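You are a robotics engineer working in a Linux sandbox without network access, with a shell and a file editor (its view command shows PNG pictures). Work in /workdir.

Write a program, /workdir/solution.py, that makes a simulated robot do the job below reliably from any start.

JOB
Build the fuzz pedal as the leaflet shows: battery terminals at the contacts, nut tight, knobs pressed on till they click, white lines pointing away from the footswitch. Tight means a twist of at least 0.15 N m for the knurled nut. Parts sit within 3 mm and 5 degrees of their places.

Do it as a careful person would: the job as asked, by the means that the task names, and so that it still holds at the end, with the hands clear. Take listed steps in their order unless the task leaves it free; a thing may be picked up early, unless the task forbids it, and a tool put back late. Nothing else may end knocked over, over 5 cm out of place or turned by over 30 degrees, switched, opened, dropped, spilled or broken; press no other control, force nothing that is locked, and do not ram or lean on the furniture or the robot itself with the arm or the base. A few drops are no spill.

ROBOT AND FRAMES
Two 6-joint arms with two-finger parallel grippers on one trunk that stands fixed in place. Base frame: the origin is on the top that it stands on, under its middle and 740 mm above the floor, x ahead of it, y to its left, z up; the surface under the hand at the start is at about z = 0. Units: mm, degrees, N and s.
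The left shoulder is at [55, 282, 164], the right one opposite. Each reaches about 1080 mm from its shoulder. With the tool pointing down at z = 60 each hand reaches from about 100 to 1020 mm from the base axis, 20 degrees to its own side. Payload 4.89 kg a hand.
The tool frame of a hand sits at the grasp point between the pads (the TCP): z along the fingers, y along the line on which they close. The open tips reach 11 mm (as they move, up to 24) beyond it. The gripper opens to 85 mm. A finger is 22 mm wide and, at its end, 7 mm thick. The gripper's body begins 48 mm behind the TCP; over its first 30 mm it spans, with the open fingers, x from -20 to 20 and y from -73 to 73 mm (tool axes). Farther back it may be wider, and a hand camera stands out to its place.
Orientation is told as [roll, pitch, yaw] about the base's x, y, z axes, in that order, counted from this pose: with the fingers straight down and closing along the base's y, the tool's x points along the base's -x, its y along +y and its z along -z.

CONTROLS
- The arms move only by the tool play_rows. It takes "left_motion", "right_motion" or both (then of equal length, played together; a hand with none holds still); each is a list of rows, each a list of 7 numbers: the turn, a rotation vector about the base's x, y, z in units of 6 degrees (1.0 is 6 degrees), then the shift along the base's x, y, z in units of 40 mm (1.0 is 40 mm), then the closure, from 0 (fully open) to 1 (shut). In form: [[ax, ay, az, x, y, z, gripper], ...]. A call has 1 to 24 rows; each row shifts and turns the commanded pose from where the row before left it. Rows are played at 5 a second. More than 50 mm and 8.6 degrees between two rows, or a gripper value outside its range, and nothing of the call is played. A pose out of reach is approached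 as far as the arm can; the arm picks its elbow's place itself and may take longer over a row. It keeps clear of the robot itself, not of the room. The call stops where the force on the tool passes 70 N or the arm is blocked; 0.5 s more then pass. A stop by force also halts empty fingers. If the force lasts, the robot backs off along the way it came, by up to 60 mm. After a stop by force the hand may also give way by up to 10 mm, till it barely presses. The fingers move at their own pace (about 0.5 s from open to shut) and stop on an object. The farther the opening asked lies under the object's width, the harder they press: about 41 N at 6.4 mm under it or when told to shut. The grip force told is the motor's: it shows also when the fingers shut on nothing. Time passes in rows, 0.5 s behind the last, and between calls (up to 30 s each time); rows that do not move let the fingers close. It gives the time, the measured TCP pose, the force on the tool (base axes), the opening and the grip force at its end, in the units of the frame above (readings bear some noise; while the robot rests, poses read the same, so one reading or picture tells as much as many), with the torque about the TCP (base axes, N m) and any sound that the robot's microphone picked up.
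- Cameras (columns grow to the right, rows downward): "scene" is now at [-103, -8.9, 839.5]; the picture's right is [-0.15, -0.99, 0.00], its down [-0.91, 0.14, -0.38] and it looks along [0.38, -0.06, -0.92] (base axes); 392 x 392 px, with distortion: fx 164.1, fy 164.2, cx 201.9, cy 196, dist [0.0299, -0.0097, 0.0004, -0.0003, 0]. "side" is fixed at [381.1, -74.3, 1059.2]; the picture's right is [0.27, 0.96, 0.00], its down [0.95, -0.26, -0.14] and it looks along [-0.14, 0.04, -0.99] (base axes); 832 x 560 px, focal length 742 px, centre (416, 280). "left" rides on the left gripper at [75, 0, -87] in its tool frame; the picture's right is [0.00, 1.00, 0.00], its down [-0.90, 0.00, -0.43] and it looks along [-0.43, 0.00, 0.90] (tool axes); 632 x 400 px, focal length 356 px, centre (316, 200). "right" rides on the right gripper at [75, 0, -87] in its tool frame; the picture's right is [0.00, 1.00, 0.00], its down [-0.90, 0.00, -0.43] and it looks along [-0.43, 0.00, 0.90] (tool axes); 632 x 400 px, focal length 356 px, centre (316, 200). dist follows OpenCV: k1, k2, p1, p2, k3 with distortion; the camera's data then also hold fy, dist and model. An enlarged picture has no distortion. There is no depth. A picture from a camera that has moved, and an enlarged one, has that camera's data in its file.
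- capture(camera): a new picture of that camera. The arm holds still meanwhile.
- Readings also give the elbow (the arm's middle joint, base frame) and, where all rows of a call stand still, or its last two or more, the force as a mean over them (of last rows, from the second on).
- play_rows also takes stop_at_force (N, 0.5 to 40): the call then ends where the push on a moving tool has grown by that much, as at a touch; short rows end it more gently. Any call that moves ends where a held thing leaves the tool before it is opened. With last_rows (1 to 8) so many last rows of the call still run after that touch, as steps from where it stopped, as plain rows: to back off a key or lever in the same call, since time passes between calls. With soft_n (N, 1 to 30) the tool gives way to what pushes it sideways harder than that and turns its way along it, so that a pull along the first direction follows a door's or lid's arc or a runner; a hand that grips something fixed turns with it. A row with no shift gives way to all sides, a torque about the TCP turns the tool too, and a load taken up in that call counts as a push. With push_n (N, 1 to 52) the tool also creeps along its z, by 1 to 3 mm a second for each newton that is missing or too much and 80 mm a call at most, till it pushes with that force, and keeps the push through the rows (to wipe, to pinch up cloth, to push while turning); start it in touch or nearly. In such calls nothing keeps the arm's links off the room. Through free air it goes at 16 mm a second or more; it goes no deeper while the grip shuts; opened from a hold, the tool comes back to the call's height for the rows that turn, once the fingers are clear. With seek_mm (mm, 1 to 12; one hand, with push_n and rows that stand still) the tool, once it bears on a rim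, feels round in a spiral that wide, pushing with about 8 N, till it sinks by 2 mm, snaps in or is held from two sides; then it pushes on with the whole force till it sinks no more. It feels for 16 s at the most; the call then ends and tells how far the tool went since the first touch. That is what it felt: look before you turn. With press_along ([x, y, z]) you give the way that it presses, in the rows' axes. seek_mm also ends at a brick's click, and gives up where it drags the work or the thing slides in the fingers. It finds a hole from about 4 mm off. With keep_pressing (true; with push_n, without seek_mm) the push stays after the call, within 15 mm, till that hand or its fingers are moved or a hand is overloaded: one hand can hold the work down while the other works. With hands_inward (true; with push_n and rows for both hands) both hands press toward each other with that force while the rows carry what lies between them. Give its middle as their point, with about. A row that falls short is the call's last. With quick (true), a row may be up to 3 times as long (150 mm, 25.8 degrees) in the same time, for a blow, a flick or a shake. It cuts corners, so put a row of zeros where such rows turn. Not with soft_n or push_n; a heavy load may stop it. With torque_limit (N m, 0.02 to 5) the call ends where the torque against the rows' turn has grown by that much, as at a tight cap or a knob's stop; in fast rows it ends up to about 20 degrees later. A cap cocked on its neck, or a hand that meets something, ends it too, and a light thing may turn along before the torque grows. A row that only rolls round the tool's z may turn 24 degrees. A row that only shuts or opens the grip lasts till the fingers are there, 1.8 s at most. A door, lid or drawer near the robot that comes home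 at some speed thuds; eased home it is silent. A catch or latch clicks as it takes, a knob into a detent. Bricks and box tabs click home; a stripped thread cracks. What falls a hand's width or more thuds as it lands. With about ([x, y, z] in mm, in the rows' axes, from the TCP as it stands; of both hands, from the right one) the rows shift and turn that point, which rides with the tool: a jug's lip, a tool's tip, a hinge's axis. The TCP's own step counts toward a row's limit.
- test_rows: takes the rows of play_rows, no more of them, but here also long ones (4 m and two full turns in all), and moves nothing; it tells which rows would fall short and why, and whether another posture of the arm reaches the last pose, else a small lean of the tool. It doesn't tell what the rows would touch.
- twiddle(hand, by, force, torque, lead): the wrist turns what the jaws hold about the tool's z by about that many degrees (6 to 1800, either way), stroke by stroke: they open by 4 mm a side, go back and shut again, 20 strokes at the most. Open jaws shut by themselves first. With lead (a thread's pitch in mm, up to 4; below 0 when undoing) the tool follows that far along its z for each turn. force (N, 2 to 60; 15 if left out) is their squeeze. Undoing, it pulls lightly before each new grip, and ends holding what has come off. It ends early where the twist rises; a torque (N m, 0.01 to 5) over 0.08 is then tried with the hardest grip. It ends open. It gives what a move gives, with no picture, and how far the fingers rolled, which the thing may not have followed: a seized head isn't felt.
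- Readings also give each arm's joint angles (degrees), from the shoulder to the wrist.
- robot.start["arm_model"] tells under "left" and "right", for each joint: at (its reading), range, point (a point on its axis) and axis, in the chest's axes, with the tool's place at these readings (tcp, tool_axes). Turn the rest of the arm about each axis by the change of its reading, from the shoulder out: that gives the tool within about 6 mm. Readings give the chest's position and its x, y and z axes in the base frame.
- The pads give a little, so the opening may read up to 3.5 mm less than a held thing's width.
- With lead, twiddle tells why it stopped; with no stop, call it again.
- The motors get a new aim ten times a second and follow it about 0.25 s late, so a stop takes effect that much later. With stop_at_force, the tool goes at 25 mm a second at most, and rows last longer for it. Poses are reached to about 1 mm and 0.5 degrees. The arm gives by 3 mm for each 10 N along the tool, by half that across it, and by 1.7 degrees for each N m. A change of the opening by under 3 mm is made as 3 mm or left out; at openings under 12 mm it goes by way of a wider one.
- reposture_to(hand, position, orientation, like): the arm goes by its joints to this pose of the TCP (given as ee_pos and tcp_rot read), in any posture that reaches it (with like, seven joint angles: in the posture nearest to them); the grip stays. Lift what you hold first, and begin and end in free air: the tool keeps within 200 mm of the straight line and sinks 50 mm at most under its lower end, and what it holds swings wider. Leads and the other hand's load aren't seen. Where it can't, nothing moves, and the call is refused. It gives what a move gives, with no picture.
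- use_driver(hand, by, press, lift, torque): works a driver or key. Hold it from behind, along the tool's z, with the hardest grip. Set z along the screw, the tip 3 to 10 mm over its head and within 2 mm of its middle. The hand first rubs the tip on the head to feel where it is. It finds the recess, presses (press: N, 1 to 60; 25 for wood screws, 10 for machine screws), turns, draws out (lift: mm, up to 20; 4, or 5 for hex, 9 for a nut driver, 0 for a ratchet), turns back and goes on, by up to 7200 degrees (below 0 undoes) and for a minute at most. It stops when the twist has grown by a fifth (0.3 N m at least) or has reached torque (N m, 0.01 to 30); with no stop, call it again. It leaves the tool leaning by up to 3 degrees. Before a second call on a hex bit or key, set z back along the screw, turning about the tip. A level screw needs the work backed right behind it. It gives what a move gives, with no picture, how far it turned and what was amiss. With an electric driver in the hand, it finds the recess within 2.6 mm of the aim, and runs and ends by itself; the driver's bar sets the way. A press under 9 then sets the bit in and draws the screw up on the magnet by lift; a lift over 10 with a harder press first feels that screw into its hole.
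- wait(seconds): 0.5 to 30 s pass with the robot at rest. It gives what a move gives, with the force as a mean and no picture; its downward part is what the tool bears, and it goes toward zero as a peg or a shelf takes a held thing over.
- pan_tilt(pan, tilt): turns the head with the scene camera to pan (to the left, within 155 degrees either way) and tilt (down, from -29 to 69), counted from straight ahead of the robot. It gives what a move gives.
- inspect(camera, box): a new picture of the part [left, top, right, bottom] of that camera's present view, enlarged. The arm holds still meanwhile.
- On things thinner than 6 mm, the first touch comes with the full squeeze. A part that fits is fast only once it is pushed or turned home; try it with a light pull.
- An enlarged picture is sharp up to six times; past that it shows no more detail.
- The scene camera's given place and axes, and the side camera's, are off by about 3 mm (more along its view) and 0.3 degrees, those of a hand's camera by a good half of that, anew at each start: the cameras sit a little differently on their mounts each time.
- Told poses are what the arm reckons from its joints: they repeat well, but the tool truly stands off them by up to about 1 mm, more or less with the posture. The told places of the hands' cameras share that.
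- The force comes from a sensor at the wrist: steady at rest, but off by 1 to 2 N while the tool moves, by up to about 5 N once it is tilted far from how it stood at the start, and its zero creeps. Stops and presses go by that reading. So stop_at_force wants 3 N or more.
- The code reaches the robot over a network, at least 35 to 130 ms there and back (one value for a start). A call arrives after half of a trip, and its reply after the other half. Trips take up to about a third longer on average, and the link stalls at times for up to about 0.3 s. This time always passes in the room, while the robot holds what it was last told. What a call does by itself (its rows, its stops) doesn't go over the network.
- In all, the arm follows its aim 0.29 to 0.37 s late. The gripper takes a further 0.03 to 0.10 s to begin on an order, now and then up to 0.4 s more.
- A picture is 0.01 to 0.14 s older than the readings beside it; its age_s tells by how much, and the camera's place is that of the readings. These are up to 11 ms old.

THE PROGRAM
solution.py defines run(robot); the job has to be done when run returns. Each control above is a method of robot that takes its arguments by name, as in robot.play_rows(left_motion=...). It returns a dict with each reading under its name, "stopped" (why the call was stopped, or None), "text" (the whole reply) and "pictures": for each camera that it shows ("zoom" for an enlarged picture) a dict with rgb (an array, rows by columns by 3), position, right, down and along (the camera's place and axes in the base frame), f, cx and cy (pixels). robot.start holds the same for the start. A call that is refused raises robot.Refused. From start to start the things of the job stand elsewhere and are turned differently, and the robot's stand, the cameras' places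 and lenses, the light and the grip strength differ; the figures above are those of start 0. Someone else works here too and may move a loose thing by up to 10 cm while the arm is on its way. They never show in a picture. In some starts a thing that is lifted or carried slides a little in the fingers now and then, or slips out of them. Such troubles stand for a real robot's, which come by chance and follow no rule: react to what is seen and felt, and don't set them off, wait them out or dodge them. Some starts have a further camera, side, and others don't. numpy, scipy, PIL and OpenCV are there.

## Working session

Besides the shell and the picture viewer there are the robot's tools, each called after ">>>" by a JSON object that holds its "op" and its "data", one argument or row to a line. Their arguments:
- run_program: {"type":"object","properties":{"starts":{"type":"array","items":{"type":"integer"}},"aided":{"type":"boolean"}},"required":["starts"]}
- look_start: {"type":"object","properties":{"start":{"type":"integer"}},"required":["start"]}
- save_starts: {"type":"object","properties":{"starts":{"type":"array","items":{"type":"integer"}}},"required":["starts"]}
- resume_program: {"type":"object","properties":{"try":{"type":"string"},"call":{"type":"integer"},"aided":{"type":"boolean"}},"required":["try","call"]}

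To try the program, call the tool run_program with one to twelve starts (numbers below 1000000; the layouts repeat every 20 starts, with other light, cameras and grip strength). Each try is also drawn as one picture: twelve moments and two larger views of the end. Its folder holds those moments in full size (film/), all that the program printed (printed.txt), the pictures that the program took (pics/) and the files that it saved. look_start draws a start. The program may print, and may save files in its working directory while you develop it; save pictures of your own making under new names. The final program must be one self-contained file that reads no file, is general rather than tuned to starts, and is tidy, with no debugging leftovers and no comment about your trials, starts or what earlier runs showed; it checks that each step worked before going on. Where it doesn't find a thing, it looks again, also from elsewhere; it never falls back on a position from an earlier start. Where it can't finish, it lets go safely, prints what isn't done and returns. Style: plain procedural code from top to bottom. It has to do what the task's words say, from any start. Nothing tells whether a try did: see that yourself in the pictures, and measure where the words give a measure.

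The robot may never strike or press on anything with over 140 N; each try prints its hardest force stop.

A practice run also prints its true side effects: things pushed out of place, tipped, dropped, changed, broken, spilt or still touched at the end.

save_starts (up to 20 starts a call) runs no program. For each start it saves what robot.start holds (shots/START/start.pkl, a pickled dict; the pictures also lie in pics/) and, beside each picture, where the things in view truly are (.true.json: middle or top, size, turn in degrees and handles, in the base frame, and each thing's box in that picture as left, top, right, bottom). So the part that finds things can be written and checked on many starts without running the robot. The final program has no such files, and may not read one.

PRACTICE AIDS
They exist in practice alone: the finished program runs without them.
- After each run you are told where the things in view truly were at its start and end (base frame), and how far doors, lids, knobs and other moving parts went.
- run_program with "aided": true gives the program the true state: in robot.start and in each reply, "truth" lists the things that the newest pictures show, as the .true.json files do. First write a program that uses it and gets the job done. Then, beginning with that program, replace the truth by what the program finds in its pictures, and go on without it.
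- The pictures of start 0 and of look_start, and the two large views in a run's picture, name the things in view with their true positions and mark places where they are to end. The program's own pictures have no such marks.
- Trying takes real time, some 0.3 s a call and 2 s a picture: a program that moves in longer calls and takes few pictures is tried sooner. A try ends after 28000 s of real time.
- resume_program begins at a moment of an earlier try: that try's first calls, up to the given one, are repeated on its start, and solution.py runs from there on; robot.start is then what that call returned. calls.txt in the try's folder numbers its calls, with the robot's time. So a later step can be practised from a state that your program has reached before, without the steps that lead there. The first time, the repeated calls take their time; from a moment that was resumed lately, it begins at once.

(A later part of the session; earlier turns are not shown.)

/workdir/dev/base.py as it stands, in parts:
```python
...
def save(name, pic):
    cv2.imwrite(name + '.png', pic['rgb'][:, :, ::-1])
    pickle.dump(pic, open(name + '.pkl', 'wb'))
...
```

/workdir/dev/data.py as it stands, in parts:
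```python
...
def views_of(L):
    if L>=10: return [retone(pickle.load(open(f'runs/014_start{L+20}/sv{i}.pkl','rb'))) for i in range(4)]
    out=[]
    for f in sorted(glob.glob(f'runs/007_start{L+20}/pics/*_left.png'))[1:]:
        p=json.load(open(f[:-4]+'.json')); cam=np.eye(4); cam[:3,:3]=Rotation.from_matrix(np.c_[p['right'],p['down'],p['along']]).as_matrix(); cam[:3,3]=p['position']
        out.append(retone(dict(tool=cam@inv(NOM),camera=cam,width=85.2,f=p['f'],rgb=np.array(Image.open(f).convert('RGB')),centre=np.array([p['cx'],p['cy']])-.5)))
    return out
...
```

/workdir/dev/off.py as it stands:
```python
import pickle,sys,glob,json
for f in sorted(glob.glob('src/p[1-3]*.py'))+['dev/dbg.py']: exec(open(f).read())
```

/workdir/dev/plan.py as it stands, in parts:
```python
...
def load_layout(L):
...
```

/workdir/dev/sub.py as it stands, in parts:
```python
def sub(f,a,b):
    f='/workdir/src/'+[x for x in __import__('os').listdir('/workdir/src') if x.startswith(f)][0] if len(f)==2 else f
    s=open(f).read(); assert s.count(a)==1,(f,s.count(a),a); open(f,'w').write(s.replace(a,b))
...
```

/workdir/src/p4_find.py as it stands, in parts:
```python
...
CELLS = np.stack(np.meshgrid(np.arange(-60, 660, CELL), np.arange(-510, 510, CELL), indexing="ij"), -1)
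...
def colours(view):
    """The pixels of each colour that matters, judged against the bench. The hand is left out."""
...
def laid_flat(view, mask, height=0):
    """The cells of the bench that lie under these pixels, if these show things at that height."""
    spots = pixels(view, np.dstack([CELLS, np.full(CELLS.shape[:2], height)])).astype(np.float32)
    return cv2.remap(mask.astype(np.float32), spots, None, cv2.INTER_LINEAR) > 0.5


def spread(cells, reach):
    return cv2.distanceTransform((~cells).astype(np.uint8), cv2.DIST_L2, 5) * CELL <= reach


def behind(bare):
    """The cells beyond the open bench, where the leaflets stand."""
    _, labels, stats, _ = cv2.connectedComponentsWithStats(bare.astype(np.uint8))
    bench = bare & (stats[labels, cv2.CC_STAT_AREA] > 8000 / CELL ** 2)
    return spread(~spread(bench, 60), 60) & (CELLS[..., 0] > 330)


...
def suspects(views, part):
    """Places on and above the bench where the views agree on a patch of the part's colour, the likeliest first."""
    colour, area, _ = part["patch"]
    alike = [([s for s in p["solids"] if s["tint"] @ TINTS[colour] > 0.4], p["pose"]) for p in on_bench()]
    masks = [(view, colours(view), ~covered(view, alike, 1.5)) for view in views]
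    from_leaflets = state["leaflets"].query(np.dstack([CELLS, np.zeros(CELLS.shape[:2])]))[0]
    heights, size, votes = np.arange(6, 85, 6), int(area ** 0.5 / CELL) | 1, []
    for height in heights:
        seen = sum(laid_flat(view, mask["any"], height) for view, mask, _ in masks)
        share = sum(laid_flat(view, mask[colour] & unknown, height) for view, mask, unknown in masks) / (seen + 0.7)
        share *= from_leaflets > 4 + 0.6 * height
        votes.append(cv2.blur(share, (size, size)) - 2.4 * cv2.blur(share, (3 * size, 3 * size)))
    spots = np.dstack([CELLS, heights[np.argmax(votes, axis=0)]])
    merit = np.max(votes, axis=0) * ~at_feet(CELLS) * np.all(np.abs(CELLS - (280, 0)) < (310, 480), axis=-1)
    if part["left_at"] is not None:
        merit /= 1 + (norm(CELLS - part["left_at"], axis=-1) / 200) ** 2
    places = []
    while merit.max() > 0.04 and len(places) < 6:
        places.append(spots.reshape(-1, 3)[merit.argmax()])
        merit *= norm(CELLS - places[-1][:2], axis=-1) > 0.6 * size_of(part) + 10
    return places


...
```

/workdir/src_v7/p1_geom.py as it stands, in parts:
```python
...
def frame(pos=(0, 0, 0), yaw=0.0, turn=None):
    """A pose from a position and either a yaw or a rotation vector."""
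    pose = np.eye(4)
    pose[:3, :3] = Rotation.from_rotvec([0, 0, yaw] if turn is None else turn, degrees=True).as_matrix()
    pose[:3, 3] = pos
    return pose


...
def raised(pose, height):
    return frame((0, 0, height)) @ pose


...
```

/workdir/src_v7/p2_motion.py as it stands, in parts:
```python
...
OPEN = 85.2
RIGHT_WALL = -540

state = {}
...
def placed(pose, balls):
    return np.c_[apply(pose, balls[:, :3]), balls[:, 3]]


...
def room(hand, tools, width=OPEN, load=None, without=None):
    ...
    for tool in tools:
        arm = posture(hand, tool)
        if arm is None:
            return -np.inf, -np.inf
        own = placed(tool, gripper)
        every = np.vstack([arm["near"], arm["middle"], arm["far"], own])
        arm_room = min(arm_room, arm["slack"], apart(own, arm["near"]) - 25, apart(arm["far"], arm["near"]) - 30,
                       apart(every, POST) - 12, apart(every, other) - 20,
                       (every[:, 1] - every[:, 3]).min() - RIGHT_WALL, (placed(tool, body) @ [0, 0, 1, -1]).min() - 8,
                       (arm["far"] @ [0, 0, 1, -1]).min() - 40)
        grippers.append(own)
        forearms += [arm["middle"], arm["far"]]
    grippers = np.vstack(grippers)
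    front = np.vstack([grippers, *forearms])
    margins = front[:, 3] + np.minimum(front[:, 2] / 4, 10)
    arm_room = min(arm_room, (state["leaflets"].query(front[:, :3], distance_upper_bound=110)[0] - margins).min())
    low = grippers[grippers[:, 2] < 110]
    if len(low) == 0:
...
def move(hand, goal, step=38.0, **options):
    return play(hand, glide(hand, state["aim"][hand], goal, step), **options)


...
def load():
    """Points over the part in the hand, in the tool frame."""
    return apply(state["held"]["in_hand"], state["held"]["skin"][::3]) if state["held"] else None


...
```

```bash
cd /workdir; sed -n 290,540p src/p5_task.py; cat dev/hb.sh; cat dev/replay.py; cat dev/plan.py | head -80
```

```text
    A nut that slides past the start of its thread is upside down.
    """
    part, pedal = state["held"], state["pedal"]
    clear, rest = HEIGHTS[part["name"]]

    def seated_tool(miss=(0, 0)):
        return pedal["pose"] @ seat @ frame((*miss, 0)) @ inv(part["in_hand"])

    for attempt, miss in enumerate(((0, 0), (0, 0), (0.8, 0), (-0.8, 0), (0, 0.8), (0, -0.8))):
        if attempt < 2 and not (see_pedal(hand, seated_tool()) and check_hold(hand)):
            return False
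        if not travel(hand, raised(seated_tool(), clear + 6), then=[seated_tool()]) or not check_hold(hand):
            return False
        if not confirm_pedal(hand) and attempt == 0:
            continue
        tool = seated_tool(miss)
        move(hand, raised(tool, clear))
        touched = not move(hand, raised(tool, -4), 1.5, stop_at_force=4, give=10)
        if touched and holds(hand) and 2.5 < measured(hand)[2, 3] - tool[2, 3] - rest < 10:
            push_down(hand, 8, [state["aim"][hand]] * 10, soft_n=1)
        above = measured(hand)[2, 3] - tool[2, 3] - rest
        if part["name"] == "nut" and holds(hand) and above < -3:
            part["in_hand"] = part["in_hand"] @ frame((0, 0, 9.2), turn=(0, 180, 0))
            rise(hand, clear + 6)
            return False
        if not holds(hand) or (touched and above < (8 if part["name"] in SMALL else 2.5)):
            if holds(hand) and part["name"] not in SMALL:
                push_down(hand, 10, [state["aim"][hand]] * 6)
            let_go(hand, reading(hand, "width") + 8)
            rise(hand, 35)
            set_width(hand, OPEN)
            return True
        rise(hand, tool[2, 3] + clear + 6 - state["aim"][hand][2, 3])
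    return False


def sits(hand, part, seat, turn_allowed):
    """Whether the part is seen to sit on that seat. It then counts as a piece of the pedal, and else as loose.

    The height of a small part is not judged here: the touch tells that better than a picture.
    """
    before = state["pedal"]["pose"]
    mount(part, seat)
    found = see_pedal(hand, state["aim"][hand])
    mount(part, None)
    if not found:
        state["pedal"]["pose"] = before
        return False
    place = state["pedal"]["pose"] @ seat
    poses = [place @ frame(yaw=yaw) for yaw in TURNS.get(part["name"], [0])]
    shifts = grid(3, 1, [UP] if part["name"] in SMALL else np.eye(3))
    part["pose"] = examine(hand, part, poses, leeway_aloft(part), shifts)
    if part["pose"] is None:
        return False
    off = inv(place) @ part["pose"]
    lifted = 0 if part["name"] in SMALL else np.abs(apply(off, part["skin"]) - part["skin"])[:, 2].max()
    if norm(off[:2, 3]) > 2.5 or lifted > 4.5 or abs(yaw_of(off)) > turn_allowed:
        return False
    mount(part, seat)
    return True


def on_nut(seat, yaw, height):
    """The tool's pose with its fingertips on top of the nut, when that stands so high above its seat."""
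    return tool_pose(apply(state["pedal"]["pose"] @ seat, (0, 0, height + 9.2 + tip_reach(NUT_GAP))), yaw)


def free_turn(hand, seat):
    """The yaws, in clockwise order, of the widest turn that the hand can make on the nut."""
    arm = posture(hand, on_nut(seat, 0, 0))
    widest, stretch = [], []
    for yaw in np.arange(150, -151, -10) + (arm["heading"] if arm else 0):
        clear = room(hand, [on_nut(seat, yaw, 0), on_nut(seat, yaw, 30)], NUT_GAP)[0] > 2
        stretch = stretch + [yaw] if clear else []
        widest = max(widest, stretch, key=len)
    return widest[:29]


def over_nut(hand, nut, seat, yaw, height):
    """Measures the pedal anew and brings the fingertips to just above the nut."""
    mount(nut, raised(seat, height))
    rise(hand, 25)
    set_width(hand, NUT_GAP)
    for attempt in range(3):
        if see_pedal(hand, on_nut(seat, yaw, height)) and travel(hand, on_nut(seat, yaw, 22)) and (confirm_pedal(hand) or attempt):
            if move(hand, on_nut(seat, yaw, 18)) and approach(hand, on_nut(seat, yaw, height + 3)):
                return True
    return False


def run_down(hand, nut, seat, yaws):
    """Spins the nut down its thread, stroke by stroke, till it bears on the shell."""
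    sweep, height = yaws[0] - yaws[-1], HEIGHTS["nut"][1]
    angles = np.linspace(0, sweep, int(sweep / 14.01) + 2)[1:]
    for stroke in range(int(4000 / sweep)):
        if stroke % 3 == 0 and not over_nut(hand, nut, seat, yaws[0], height):
            return False
        move(hand, on_nut(seat, yaws[0], height + 3))
        start = state["aim"][hand]
        pressed = push_down(hand, 23, [start] * 4 + [start @ frame(yaw=angle) for angle in angles], torque_limit=0.1)
        height = np.clip(pressed[hand + "_ee_pos"][2] - on_nut(seat, 0, 0)[2, 3], 0, HEIGHTS["nut"][1])
        rise(hand, 4)
        if pressed["stopped"] and height < 1.8:
            return True
    return False


def twist_hard(hand, seat, yaw, inward):
    """One slow stroke under a hard push. It gives the twists that the nut bore, less the friction from that push.

    The arm's own spring makes the push. It would also carry the tool outward, so the tool is drawn inward as much.
    """
    move(hand, on_nut(seat, yaw, 3))
    depth, steady, twists = 12.0, True, []
    for _ in range(2):
        pressed = frame(depth * (0.24 * inward - UP)) @ on_nut(seat, yaw, 0)
        steady = steady and play(hand, glide(hand, state["aim"][hand], pressed, 2) + [pressed] * 2, give=30)
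        depth = min(depth * NUT_PUSH / max(reading(hand, "contact_force")[2], 1), 24)
    for angles in np.split(np.arange(2, 50, 2), [12, 16, 20]):
        steady = steady and play(hand, [pressed @ frame(yaw=angle) for angle in angles], give=30)
        twists += [reading(hand, "ft_torque")[2] - 0.003 * reading(hand, "contact_force")[2]] if steady else []
    move(hand, on_nut(seat, yaw_of(measured(hand) @ DOWN), 3), 12, give=10)
    return twists


def tighten(hand, nut, seat):
    """Screws the nut down and tight with the two fingertips pressed on its top, either side of the button.

    The push holds the pedal still, and lets the fingers twist harder than a grip on the nut's rim would.
    """
    yaws = free_turn(hand, seat)
    if len(yaws) < 6 or not run_down(hand, nut, seat, yaws):
        return False
    inward = np.r_[(60, 420 * SIDE[hand]) - on_nut(seat, 0, 0)[:2, 3], 0]
    inward /= norm(inward)
    yaw = max(yaws[:-5], key=lambda yaw: abs(frame(yaw=yaw - 20)[:3, 0] @ inward))
    good = 0
    for stroke in range(9):
        if stroke % 3 == 0:
            if not over_nut(hand, nut, seat, yaw, 0):
                return False
            set_width(hand, NUT_GAP - 4.2)
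        good += max(twist_hard(hand, seat, yaw, inward), default=0) > 0.17
        if good == 2:
            break
    set_width(hand, NUT_GAP)
    rise(hand, 30)
    set_width(hand, OPEN)
    return good > 0


def press_on(hand, knob, seat):
    """Presses the knob down with the shut fingers till it clicks."""
    top = apply(state["pedal"]["pose"] @ seat, (0, 0, 16.5 + tip_reach(0)))
    above, clicks = tool_pose(top + 4 * UP, yaw_of(state["aim"][hand] @ DOWN)), state["clicks"]
    set_width(hand, 0)
    if travel(hand, raised(above, 14)) and approach(hand, above):
        for force in (24, 32, 42):
            if state["clicks"] == clicks:
                push_down(hand, force, [state["aim"][hand]] * 10)
    rise(hand, 30)
    set_width(hand, OPEN)
    return state["clicks"] > clicks


def bring(name, seat):
    """One try to lay a part of that name on its seat. It gives the part that it went for, and whether that sits there.

    A part that has fallen over is seen to first, and so is one that no hand can bring there straight.
    """
    goal, grips = state["pedal"]["pose"] @ seat, GRIPS[name]
    if all(min(room_at(hand, None, goal @ grip, width + 6)) < 0 for hand in SIDE for grip, width, _ in grips):
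        grips = leaning(grips)
    fallen = [part for part in known(name) if toppled(part["pose"])]
    ways = [] if fallen else [(part, plan[1:]) for part in known(name) for plan in plans(part, [goal], grips)[:1]]
    if not ways:
        part = min(fallen or known(name), key=lambda part: len(part["tried"]))
        shift_part(part, yaw_of(goal))
        return part, False
    part, (hand, grip, *jaws) = min(ways, key=lambda way: (way[0]["pose"][2, 3] < 20, way[1][0] != state["hand"],
                                                           gap(way[0]["pose"], goal)[0]))
    if not (work_with(hand) and pick_up(hand, part, grip, *jaws)):
        return part, False
    if not put_on(hand, seat):
        put_aside(hand)
        return part, False
    return part, sits(hand, part, raised(seat, HEIGHTS[name][1]), {"nut": 180, "knob": 2.5}.get(name, 4))


def available(name):
    """The parts of that name whose place is known, after a search for any that has been lost."""
    for part in missing():
        if part["name"] == name and part["left_at"] is not None:
            hunt(part, OVERVIEWS)
    if not locate(name):
        hunt(next(part for part in missing() if part["name"] == name), OVERVIEWS + CLOSER_VIEWS)
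    return known(name)


def install(name, seat):
    """Brings a part of that name onto its seat and fastens it. A try that fails is followed by a new look and another."""
    for _ in range(24):
        if not available(name) or not locate("chassis") or not locate(name):
            return False
        part, placed_well = bring(name, seat)
        if placed_well:
            fasten = {"nut": tighten, "knob": press_on}.get(name)
            return fasten is None or (fasten(state["hand"], part, seat)
                                      and sits(state["hand"], part, seat, 180 if name == "nut" else 5))
        if part["pose"] is None and part["left_at"] is None:
            survey(state["hand"])
    return False


def begin(robot):
    """Lifts both hands clear of the leaflets, folds the right one away and surveys the bench with the left."""
    parts = [new_part(name) for name in (*PATCHES, "knob", "knob")]
    state.update(robot=robot, reading=robot.start, optics=robot.start["pictures"], hand="right", held=None, clicks=0,
                 parts=parts, pedal=parts[list(PATCHES).index("chassis")], clutter=np.zeros((0, 3)),
                 leaflets=cKDTree([(2000, 0, 0)]), lens=dict.fromkeys(SIDE, LENS), width=dict.fromkeys(SIDE, OPEN))
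    state["aim"] = {hand: measured(hand) for hand in SIDE}
    for hand, tool in list(state["aim"].items()):
        move(hand, raised(tool, max(0, 345 - tool[2, 3])))
    if not work_with("left"):
        return False
    survey("left")
    return True


def finish(hand):
    """Sets down whatever is still held, and takes the hand up and away."""
    put_aside(hand)
    if not travel(hand, ALOFT):
        rise(hand, max(0, 160 - state["aim"][hand][2, 3]))


def run(robot):
    left_to_do = list(STEPS)
    try:
        if begin(robot):
            while left_to_do and install(*left_to_do[0]):
                left_to_do.pop(0)
    except robot.Refused as refusal:
        print("The robot refused a call:", refusal)
    finish(state["hand"])
    print("Not done: " + ", ".join(name for name, _ in left_to_do) + "." if left_to_do else "The pedal is built.")
#!/bin/bash
grep -E "####|study|> (hunt|survey|shift|pick_up|install|put_on|put_down)|FAIL|False|STOP|heard" $1/trace.txt | grep -v "in_reach\|< travel.*150.0" | sed -e 's/share //' -e 's/score //' -e 's/ n[0-9]* / /' -e 's/moved [0-9. ]* \([Fv]\)/\1/' -e 's/  */ /g' | cut -c1-135
exec(open('dev/data.py').read())
import re
def rv(run,n):
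    z=np.load('runs/%s/v%03d.npz'%(run,n)); view,extra=pickle.loads(z['meta'].tobytes()); view['tone']=z['tone'].astype(np.float32)/15.8; view['rgb']=np.clip(view['tone']**2-4,0,255)
    return view,extra
def exams(run,name=''):
    for l in open('runs/%s/trace.txt'%run):
        m=re.search(r'(exam|lie) (\w+) .*?\((\S+) (\S+) (\S+)\|(\S+) t(\S+)\).* v(\d+)( err \[(.*)\] (\S+) tt(\S+))?',l)
        if m and name in m[2]:
            p=np.array([float(m[i]) for i in (3,4,5,6,7)])
            t=None if not m[9] else np.r_[p[:3]-np.array(m[10].split(),float),p[3]-float(m[11]),float(m[12])]
            yield int(m[8]),m[1],p,t
exec(open('dev/data.py').read())
np.set_printoptions(precision=2,suppress=True,linewidth=170)
def load_layout(L):
    parts=[]
    for q in truth_of(L):
        if q['name'] in NAMES:
            p=new_part(NAMES[q['name']]); p['pose']=frame((*q['centre'][:2],0),q['yaw']); parts.append(p)
            if p['name']=='board' and q['tilt']>5: p['pose']=raised(p['pose'],8)
    state.update(parts=parts,pedal=[p for p in parts if p['name']=='chassis'][0],hand='left',held=None,clutter=np.zeros((0,3)),leaflets=cKDTree([(2000,0,0)]),
                 aim={h:parking(h) for h in SIDE},lens=dict.fromkeys(SIDE,LENS),width=dict.fromkeys(SIDE,OPEN),misses=[])
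    chart(views_of(L)); return parts
if __name__=='__main__':
  for L in map(int,sys.argv[1:]):
    parts=load_layout(L); out=[]
    for name,seat in STEPS:
        c=[p for p in parts if p['name']==name and p['pose'] is not None]
        if not c: out.append(name+':none'); continue
        w=[(p,plans(p,[state['pedal']['pose']@seat],GRIPS[name])) for p in c]; p,pl=max(w,key=lambda a:len(a[1])>0)
        s='%s:%d%s'%(name,len(pl),pl[0][1][0] if pl else '')
        if not pl:
            s+='!(%d,%d,%d) shift %d'%(*p['pose'][:2,3],yaw_of(p['pose']),sum(len(plans(p,[frame((300,0,0),y)],leaning(GRIPS[name]))) for y in range(0,360,90)))
        if name=='nut' and pl: s+=' turn%d'%len(free_turn(pl[0][1],seat))
        out.append(s); mount(p,seat)
    print(L,'ped(%d,%d,%d)'%(*state['pedal']['pose'][:2,3],yaw_of(state['pedal']['pose'])),' '.join(out),flush=True)
```

```bash
cd /workdir; cat dev/data.py; ls shots | head -30; ls shots/0; python3 - <<'E'
import json,glob
for L in range(20):
    fs=glob.glob('shots/%d/pics/*scene*.true.json'%L)
    if not fs: print(L,'none'); continue
    d=json.load(open(fs[0]))
    things=d if isinstance(d,list) else d.get('things',d)
    print(L,[(t['name'],[round(v) for v in t.get('centre',t.get('top',[]))],round(t.get('yaw',0))) for t in things if t['name'] not in ('knob',) and not any(k in t['name'] for k in ('knob','nut','battery','board','shell','chassis'))])
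E
```

```text
exec(open('dev/off.py').read())
import os,time
from PIL import Image
for f in sorted(glob.glob('src/p[4-9]*.py')): exec(open(f).read())
NOM=np.eye(4); NOM[:3,:3]=Rotation.from_matrix(np.c_[[0,1,0],[-0.902,0,-0.431],[-0.431,0,0.902]]).as_matrix(); NOM[:3,3]=75,0,-87
NAMES={'pedal chassis':'chassis','block battery':'battery','circuit board':'board','pedal shell':'shell','knurled nut':'nut','pointer knob':'knob'}
def retone(v):
    v['rgb']=v['rgb'].astype(np.float32); v['size']=np.array([632,400]); v['own']=[(finger_solids(85.2),v['tool'])]; v['tone']=cv2.GaussianBlur(np.sqrt(v['rgb']+4),(0,0),1.0); return v
def views_of(L):
    if L>=10: return [retone(pickle.load(open(f'runs/014_start{L+20}/sv{i}.pkl','rb'))) for i in range(4)]
    out=[]
    for f in sorted(glob.glob(f'runs/007_start{L+20}/pics/*_left.png'))[1:]:
        p=json.load(open(f[:-4]+'.json')); cam=np.eye(4); cam[:3,:3]=Rotation.from_matrix(np.c_[p['right'],p['down'],p['along']]).as_matrix(); cam[:3,3]=p['position']
        out.append(retone(dict(tool=cam@inv(NOM),camera=cam,width=85.2,f=p['f'],rgb=np.array(Image.open(f).convert('RGB')),centre=np.array([p['cx'],p['cy']])-.5)))
    return out
def truth_of(L):
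    out=[]
    for f in glob.glob(f'shots/{L}/pics/*.true.json'):
        for q in json.load(open(f))['things']:
            if isinstance(q,dict) and 'centre' in q and not any(o['name']==q['name'] and norm(np.subtract(o['centre'],q['centre']))<2 for o in out): out.append(q)
    return out
0
1
10
11
12
13
14
15
16
17
18
19
2
3
4
5
6
7
8
9
pics
start.pkl
0 [('pedal leaflet', [564, -8, 133], -89), ('pickup leaflet', [577, 610, 133], -90), ('pickup cover', [328, 420, 10], -87), ('steel pole', [243, 360, 17], -90), ('steel pole', [243, 390, 17], -90)]
1 [('pedal leaflet', [624, -132, 133], -89), ('pickup cover', [378, 370, 10], -87), ('pickup leaflet', [627, 560, 133], -90), ('steel pole', [293, 310, 17], -90), ('steel pole', [293, 340, 17], -90), ('steel pole', [293, 370, 17], -90), ('steel pole', [293, 400, 17], -90), ('steel pole', [253, 310, 17], -90)]
2 [('pedal leaflet', [631, -75, 133], -89), ('pickup leaflet', [627, 560, 133], -90), ('pickup cover', [378, 370, 10], -87)]
3 [('pedal leaflet', [627, 20, 133], -90), ('pickup leaflet', [627, 660, 133], -90), ('pickup cover', [378, 470, 10], -87)]
4 [('pedal leaflet', [635, -14, 133], -90)]
5 [('pedal leaflet', [608, -36, 133], -88), ('pickup cover', [378, 470, 10], -87), ('steel pole', [293, 410, 17], -90), ('steel pole', [293, 440, 17], -90), ('steel pole', [253, 410, 17], -90), ('steel pole', [293, 470, 17], -90), ('steel pole', [253, 440, 17], -90)]
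6 [('pedal leaflet', [554, 64, 133], -88), ('pickup cover', [378, 420, 10], -87), ('steel pole', [293, 360, 17], -90), ('pickup leaflet', [627, 610, 133], -90), ('steel pole', [293, 390, 17], -90), ('steel pole', [293, 420, 17], -90), ('steel pole', [293, 450, 17], -90)]
7 [('pedal leaflet', [596, -15, 133], -94), ('pickup cover', [378, 370, 10], -87), ('steel pole', [293, 310, 17], -90), ('steel pole', [293, 340, 17], -90), ('steel pole', [293, 370, 17], -90), ('steel pole', [253, 310, 17], -90), ('steel pole', [253, 340, 17], -90)]
8 [('pedal leaflet', [514, -32, 133], -94)]
9 [('pedal leaflet', [578, -19, 133], -97)]
10 [('pedal leaflet', [583, -195, 133], -91), ('pickup cover', [378, 370, 10], -87), ('steel pole', [293, 310, 17], -90), ('steel pole', [293, 340, 17], -90)]
11 [('pickup cover', [378, 470, 10], -87), ('pedal leaflet', [581, 88, 133], -85), ('pickup leaflet', [627, 660, 133], -90), ('steel pole', [293, 410, 17], -90), ('steel pole', [293, 440, 17], -90), ('steel pole', [293, 470, 17], -90), ('steel pole', [293, 500, 17], -90), ('steel pole', [293, 530, 17], -90)]
12 [('pedal leaflet', [627, 82, 133], -88), ('pickup cover', [378, 470, 10], -87), ('steel pole', [293, 410, 17], -90), ('pickup leaflet', [626, 660, 133], -90), ('steel pole', [293, 440, 17], -90)]
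13 [('pedal leaflet', [533, 27, 133], -91), ('pickup leaflet', [527, 660, 133], -90), ('pickup cover', [278, 470, 10], -87), ('steel pole', [193, 410, 17], -90), ('steel pole', [193, 440, 17], -90), ('steel pole', [193, 470, 17], -90), ('pole holder', [173, 470, 7], -90), ('steel pole', [153, 410, 17], -90)]
14 [('pedal leaflet', [533, 34, 133], -94), ('pickup cover', [328, 420, 10], -87), ('pickup leaflet', [577, 610, 133], -90)]
15 [('pedal leaflet', [549, -23, 133], -97)]
16 [('pedal leaflet', [629, 4, 133], -89), ('pickup cover', [378, 420, 10], -87), ('steel pole', [293, 360, 17], -90), ('steel pole', [293, 390, 17], -90), ('steel pole', [253, 360, 17], -90), ('steel pole', [293, 420, 17], -90), ('steel pole', [253, 390, 17], -90)]
17 [('pedal leaflet', [586, -94, 133], -88), ('pickup cover', [378, 370, 10], -87), ('steel pole', [293, 310, 17], -90), ('steel pole', [293, 340, 17], -90), ('steel pole', [253, 310, 17], -90)]
18 [('pedal leaflet', [614, 111, 133], -87), ('pickup cover', [378, 470, 10], -87), ('steel pole', [293, 410, 17], -90), ('steel pole', [293, 440, 17], -90), ('steel pole', [293, 470, 17], -90), ('steel pole', [253, 410, 17], -90), ('steel pole', [253, 440, 17], -90)]
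19 [('pedal leaflet', [508, -152, 133], -87), ('pickup leaflet', [577, 560, 133], -90), ('pickup cover', [328, 370, 10], -87), ('steel pole', [243, 310, 17], -90), ('steel pole', [243, 340, 17], -90), ('steel pole', [243, 370, 17], -90), ('steel pole', [243, 400, 17], -90)]
```

```bash
cd /workdir; cat > dev/w1.py <<'E'
exec(open('dev/plan.py').read().split("if __name__")[0])
ims=[]
for L in (8,13,4,19):
    parts=load_layout(L); vs=views_of(L)
    seen,bare=np.zeros((2,*CELLS.shape[:2]),bool)
    for v in vs:
        m=colours(v); seen|=laid_flat(v,m['any']); bare|=laid_flat(v,m['any']&m['bench'])
    tall=spread(behind(bare),25)&~bare
    im=np.zeros((*seen.shape,3),np.uint8); im[seen]=(90,90,90); im[bare]=(40,90,200); im[tall]=(220,60,60); im[tall&~seen]=(120,20,20)
    im=im[::-1,::-1]; ims.append(cv2.resize(im,None,fx=2,fy=2,interpolation=0))
    print(L,len(vs),[v['tool'][:3,3].round() for v in vs], 'bare max x by y', [int(CELLS[bare[:,j],j,0].max()) if bare[:,j].any() else None for j in range(10,340,20)])
Image.fromarray(np.vstack([np.hstack(ims[:2]),np.hstack(ims[2:])])).save('pics/w1.png')
E
python3 dev/w1.py; ls runs/047_start108 | head -20; ls runs/047_start108/film | head
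```

```text
8 4 [array([331., 150., 341.]), array([241., 150., 341.]), array([ 240., -190.,  341.]), array([ 330., -190.,  342.])] bare max x by y [561, 525, 642, 642, 411, 408, 411, 414, 420, 423, 426, 429, 642, 642, 429, 429, 429]
13 4 [array([330., 150., 340.]), array([240., 150., 340.]), array([ 240., -190.,  340.]), array([ 330., -190.,  341.])] bare max x by y [573, 534, 645, 645, 645, 435, 435, 657, 438, 657, 438, 441, 444, 648, 525, 561, 432]
4 4 [array([330., 151., 341.]), array([240., 151., 342.]), array([ 240., -190.,  342.]), array([ 330., -189.,  342.])] bare max x by y [561, 528, 657, 657, 657, 540, 540, 540, 540, 543, 543, 540, 657, 657, 522, 534, 534]
19 4 [array([330., 150., 340.]), array([240., 150., 341.]), array([ 240., -191.,  340.]), array([ 330., -190.,  341.])] bare max x by y [561, 525, 420, 417, 414, 636, 411, 408, 657, 657, 657, 657, 657, 657, 480, 480, 480]
calls.txt
film
film.png
pics
printed.txt
solution.py
state_136.pkl
state_387.pkl
state_546.pkl
state_695.pkl
state_856.pkl
trace.txt
v001.jpg
v001.npz
v002.jpg
v002.npz
v003.jpg
v003.npz
v004.jpg
v004.npz
00_0s.png
01_38s.png
02_90s.png
03_133s.png
04_215s.png
05_303s.png
06_476s.png
07_657s.png
08_815s.png
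09_956s.png
```

View /workdir/pics/w1.png

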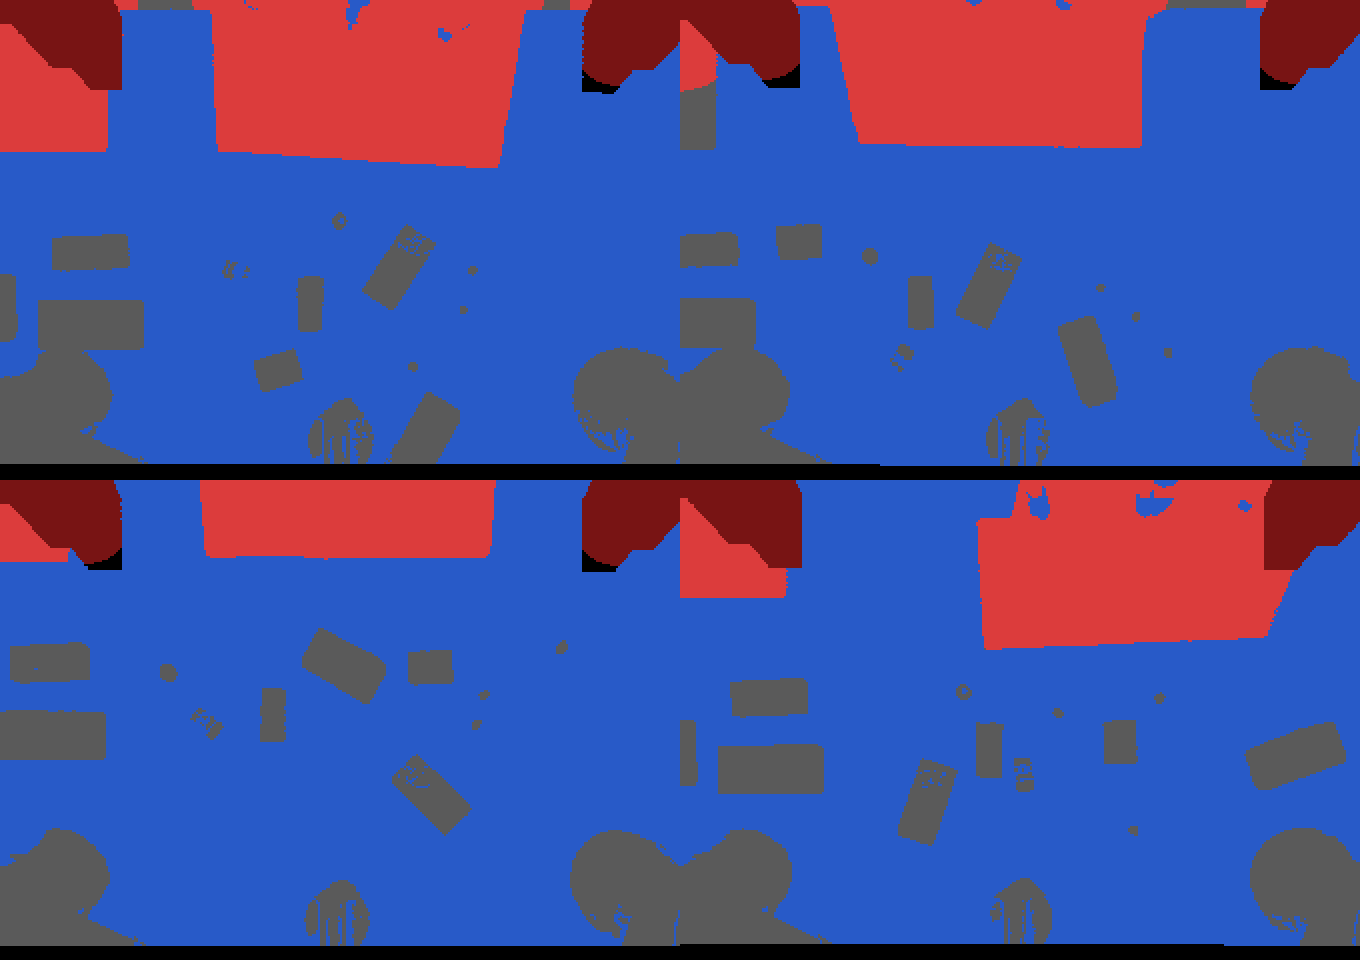

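View /workdir/runs/047_start108/film.png

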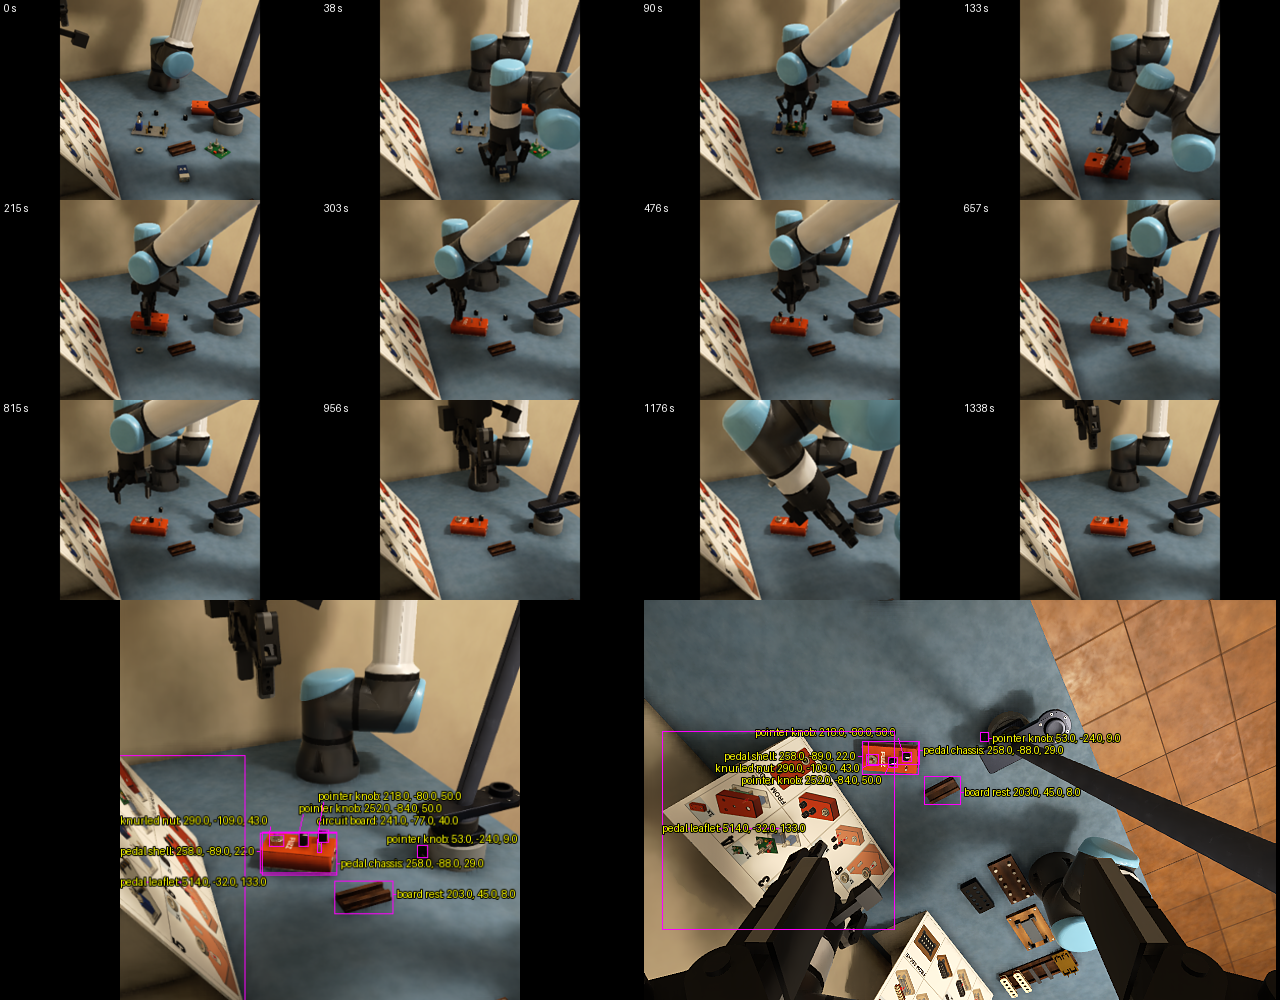

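```bash
cd /workdir; cat dev/sub.py; python3 - <<'E'
exec(open('dev/sub.py').read())
sub('p2',"RIGHT_WALL = -540\n","RIGHT_WALL, BACK_WALL = -540, 630\n")
sub('p2',"""                       (every[:, 1] - every[:, 3]).min() - RIGHT_WALL, (placed(tool, body) @ [0, 0, 1, -1]).min() - 8,
                       (arm["far"] @ [0, 0, 1, -1]).min() - 40)""","""                       (every @ [0, 1, 0, -1]).min() - RIGHT_WALL, BACK_WALL - (every @ [1, 0, 0, 1]).max(),
                       (placed(tool, body) @ [0, 0, 1, -1]).min() - 8, (arm["far"] @ [0, 0, 1, -1]).min() - 40)""")
E
python3 - <<'E'
import pickle
for L in range(20):
    s=pickle.load(open(f'/workdir/shots/{L}/start.pkl','rb'))
    print(L,s['left_ee_pos'],s['right_ee_pos'],s['left_tcp_rot'],s['right_tcp_rot'])
E
(for L in 0 4 8 12 16; do python3 dev/plan.py $L $((L+1)) $((L+2)) $((L+3)) & done; wait) | sort -n
```

```text
def sub(f,a,b):
    f='/workdir/src/'+[x for x in __import__('os').listdir('/workdir/src') if x.startswith(f)][0] if len(f)==2 else f
    s=open(f).read(); assert s.count(a)==1,(f,s.count(a),a); open(f,'w').write(s.replace(a,b))
def cut(f,a,b,new):
    f='/workdir/src/'+[x for x in __import__('os').listdir('/workdir/src') if x.startswith(f)][0] if len(f)==2 else f
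    s=open(f).read(); i=s.index(a); j=s.index(b,i+1) if b else len(s); open(f,'w').write(s[:i]+new+s[j:])
0 [597.3, 266.4, 247.9] [526.5, -305.4, 295.5] [0.0, 0.0, 0.0] [0.0, 0.0, 0.0]
1 [594.3, 242.9, 293.9] [483.1, -283.7, 347.5] [0.0, 0.0, 0.0] [0.0, 0.0, 0.0]
2 [658.7, 327.8, 292.1] [580.6, -269.6, 280.2] [-0.1, 0.2, 0.0] [0.0, 0.0, 0.0]
3 [660.8, 396.8, 288.9] [549.9, -110.0, 327.6] [0.0, -0.1, 0.1] [0.0, 0.0, 0.0]
4 [557.0, 67.1, 305.4] [462.0, -410.4, 256.4] [0.0, 0.0, 0.0] [-0.1, 0.1, 0.1]
5 [531.7, 178.6, 243.7] [600.4, -230.4, 340.1] [-0.1, 0.0, -0.1] [0.0, 0.0, 0.0]
6 [549.6, 287.2, 318.6] [611.1, -285.6, 281.8] [0.0, 0.1, 0.0] [0.0, 0.0, 0.0]
7 [536.2, 165.7, 258.3] [522.3, -378.0, 299.9] [0.0, 0.0, 0.1] [-0.2, 0.0, 0.1]
8 [467.8, 81.6, 353.6] [511.7, -323.7, 272.5] [-0.1, -0.1, 0.0] [0.0, 0.0, 0.1]
9 [473.0, -40.0, 255.4] [334.6, -336.6, 348.9] [0.0, 0.0, 0.0] [0.0, 0.0, 0.1]
10 [548.4, 117.6, 310.7] [565.2, -324.7, 304.2] [0.0, 0.0, 0.0] [0.0, 0.0, 0.1]
11 [524.0, 387.1, 306.4] [585.3, -151.0, 334.2] [0.0, -0.1, -0.1] [0.0, 0.1, 0.0]
12 [592.2, 277.9, 307.7] [591.7, -317.4, 322.4] [0.0, -0.1, 0.1] [0.0, 0.0, 0.0]
13 [507.9, 384.8, 248.9] [590.2, -84.1, 299.3] [-0.1, 0.0, 0.1] [0.0, 0.0, 0.0]
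14 [605.2, 223.1, 309.2] [513.2, -227.2, 284.9] [-0.1, -0.1, 0.0] [0.0, 0.0, 0.0]
15 [474.5, 7.1, 293.5] [449.2, -422.7, 339.7] [-0.1, 0.1, 0.0] [0.0, 0.0, 0.0]
16 [531.3, 179.7, 279.5] [530.9, -181.5, 320.9] [0.0, 0.0, 0.0] [0.0, 0.0, 0.0]
17 [536.3, 164.5, 317.3] [515.7, -221.4, 259.0] [0.0, 0.1, -0.1] [0.0, 0.0, 0.0]
18 [517.9, 305.5, 316.1] [629.7, -240.9, 249.4] [0.0, 0.0, 0.0] [0.0, 0.0, 0.0]
19 [574.9, 298.0, 293.4] [528.9, -186.8, 334.7] [0.0, 0.0, 0.0] [0.0, -0.2, -0.1]
0 ped(277,-37,-10) battery:8l board:9l shell:6l nut:26l turn29 knob:17l knob:20l knob:41l
1 ped(217,-62,-146) battery:6l board:9l shell:9l nut:32l turn29 knob:18l knob:40l knob:21l
2 ped(449,113,-160) battery:8l board:9l shell:12l nut:32l turn29 knob:16l knob:20l knob:40l
3 ped(415,-68,-79) battery:7l board:10l shell:6l nut:15r turn29 knob:41l knob:40l knob:19l
4 ped(187,-138,135) battery:4l board:5l shell:6l nut:16l turn29 knob:21l knob:20l knob:20l
5 ped(181,0,84) battery:4r board:8l shell:12l nut:31l turn29 knob:20l knob:18l knob:40l
6 ped(362,-55,-116) battery:8l board:11l shell:6l nut:30l turn29 knob:42l knob:41l knob:34l
7 ped(393,-126,-78) battery:7l board:9l shell:9l nut:30l turn29 knob:14l knob:40l knob:40l
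8 ped(257,-87,57) battery:7l board:7l shell:0!(6,-125,-119) shift 53 nut:31l turn29 knob:21l knob:20l knob:20l
9 ped(149,-253,-88) battery:4l board:4l shell:6l nut:3l turn24 knob:20l knob:20l knob:21l
10 ped(232,-97,-31) battery:6l board:10l shell:6l nut:15l turn29 knob:22l knob:40l knob:41l
11 ped(197,38,15) battery:3r board:9l shell:12l nut:21l turn29 knob:42l knob:41l knob:40l
12 ped(441,14,58) battery:4r board:9l shell:9l nut:28l turn29 knob:21l knob:40l knob:none
13 ped(228,43,64) battery:5r board:10r shell:6l nut:29l turn29 knob:20l knob:20l knob:21l
14 ped(348,-74,178) battery:7l board:9l shell:5r nut:32l turn29 knob:3l knob:43l knob:32l
15 ped(157,-196,2) battery:0!(225,276,-169) shift 99 board:6l shell:6l nut:14l turn29 knob:20l knob:21l knob:22l
16 ped(132,-28,-25) battery:2r board:9l shell:0!(337,-276,-157) shift 188 nut:16l turn29 knob:40l knob:20l knob:41l
17 ped(142,-110,-4) battery:1l board:5l shell:3l nut:16l turn29 knob:20l knob:20l knob:21l
18 ped(333,55,72) battery:7l board:10l shell:8l nut:30l turn29 knob:40l knob:44l knob:40l
19 ped(176,137,72) battery:7l board:11l shell:2l nut:29l turn29 knob:21l knob:41l knob:40l
```

```bash
cd /workdir; python3 - <<'E'
exec(open('dev/sub.py').read())
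sub('p5',"""        move(hand, raised(tool, max(0, 345 - tool[2, 3])))
""","""        move(hand, raised(tool, max(0, 345 - tool[2, 3])))
        move(hand, frame((min(0, BACK_WALL - 70 - tool[0, 3]), 0, 0)) @ state["aim"][hand])
""")
sub('p5','"""Lifts both hands clear of the leaflets, folds','"""Takes both hands clear of the leaflets and the wall, folds')
sub('p4',"np.all(np.abs(CELLS - (280, 0)) < (310, 480), axis=-1)","np.all(np.abs(CELLS - (265, 0)) < (295, 480), axis=-1)")
E
./build.sh dev/trace.py; cat build.sh
```

```text
1698 solution.py
#!/bin/bash
cd /workdir; cat src/p[1-9]*.py "$@" > solution.py; python3 -m py_compile solution.py && wc -l solution.py
```

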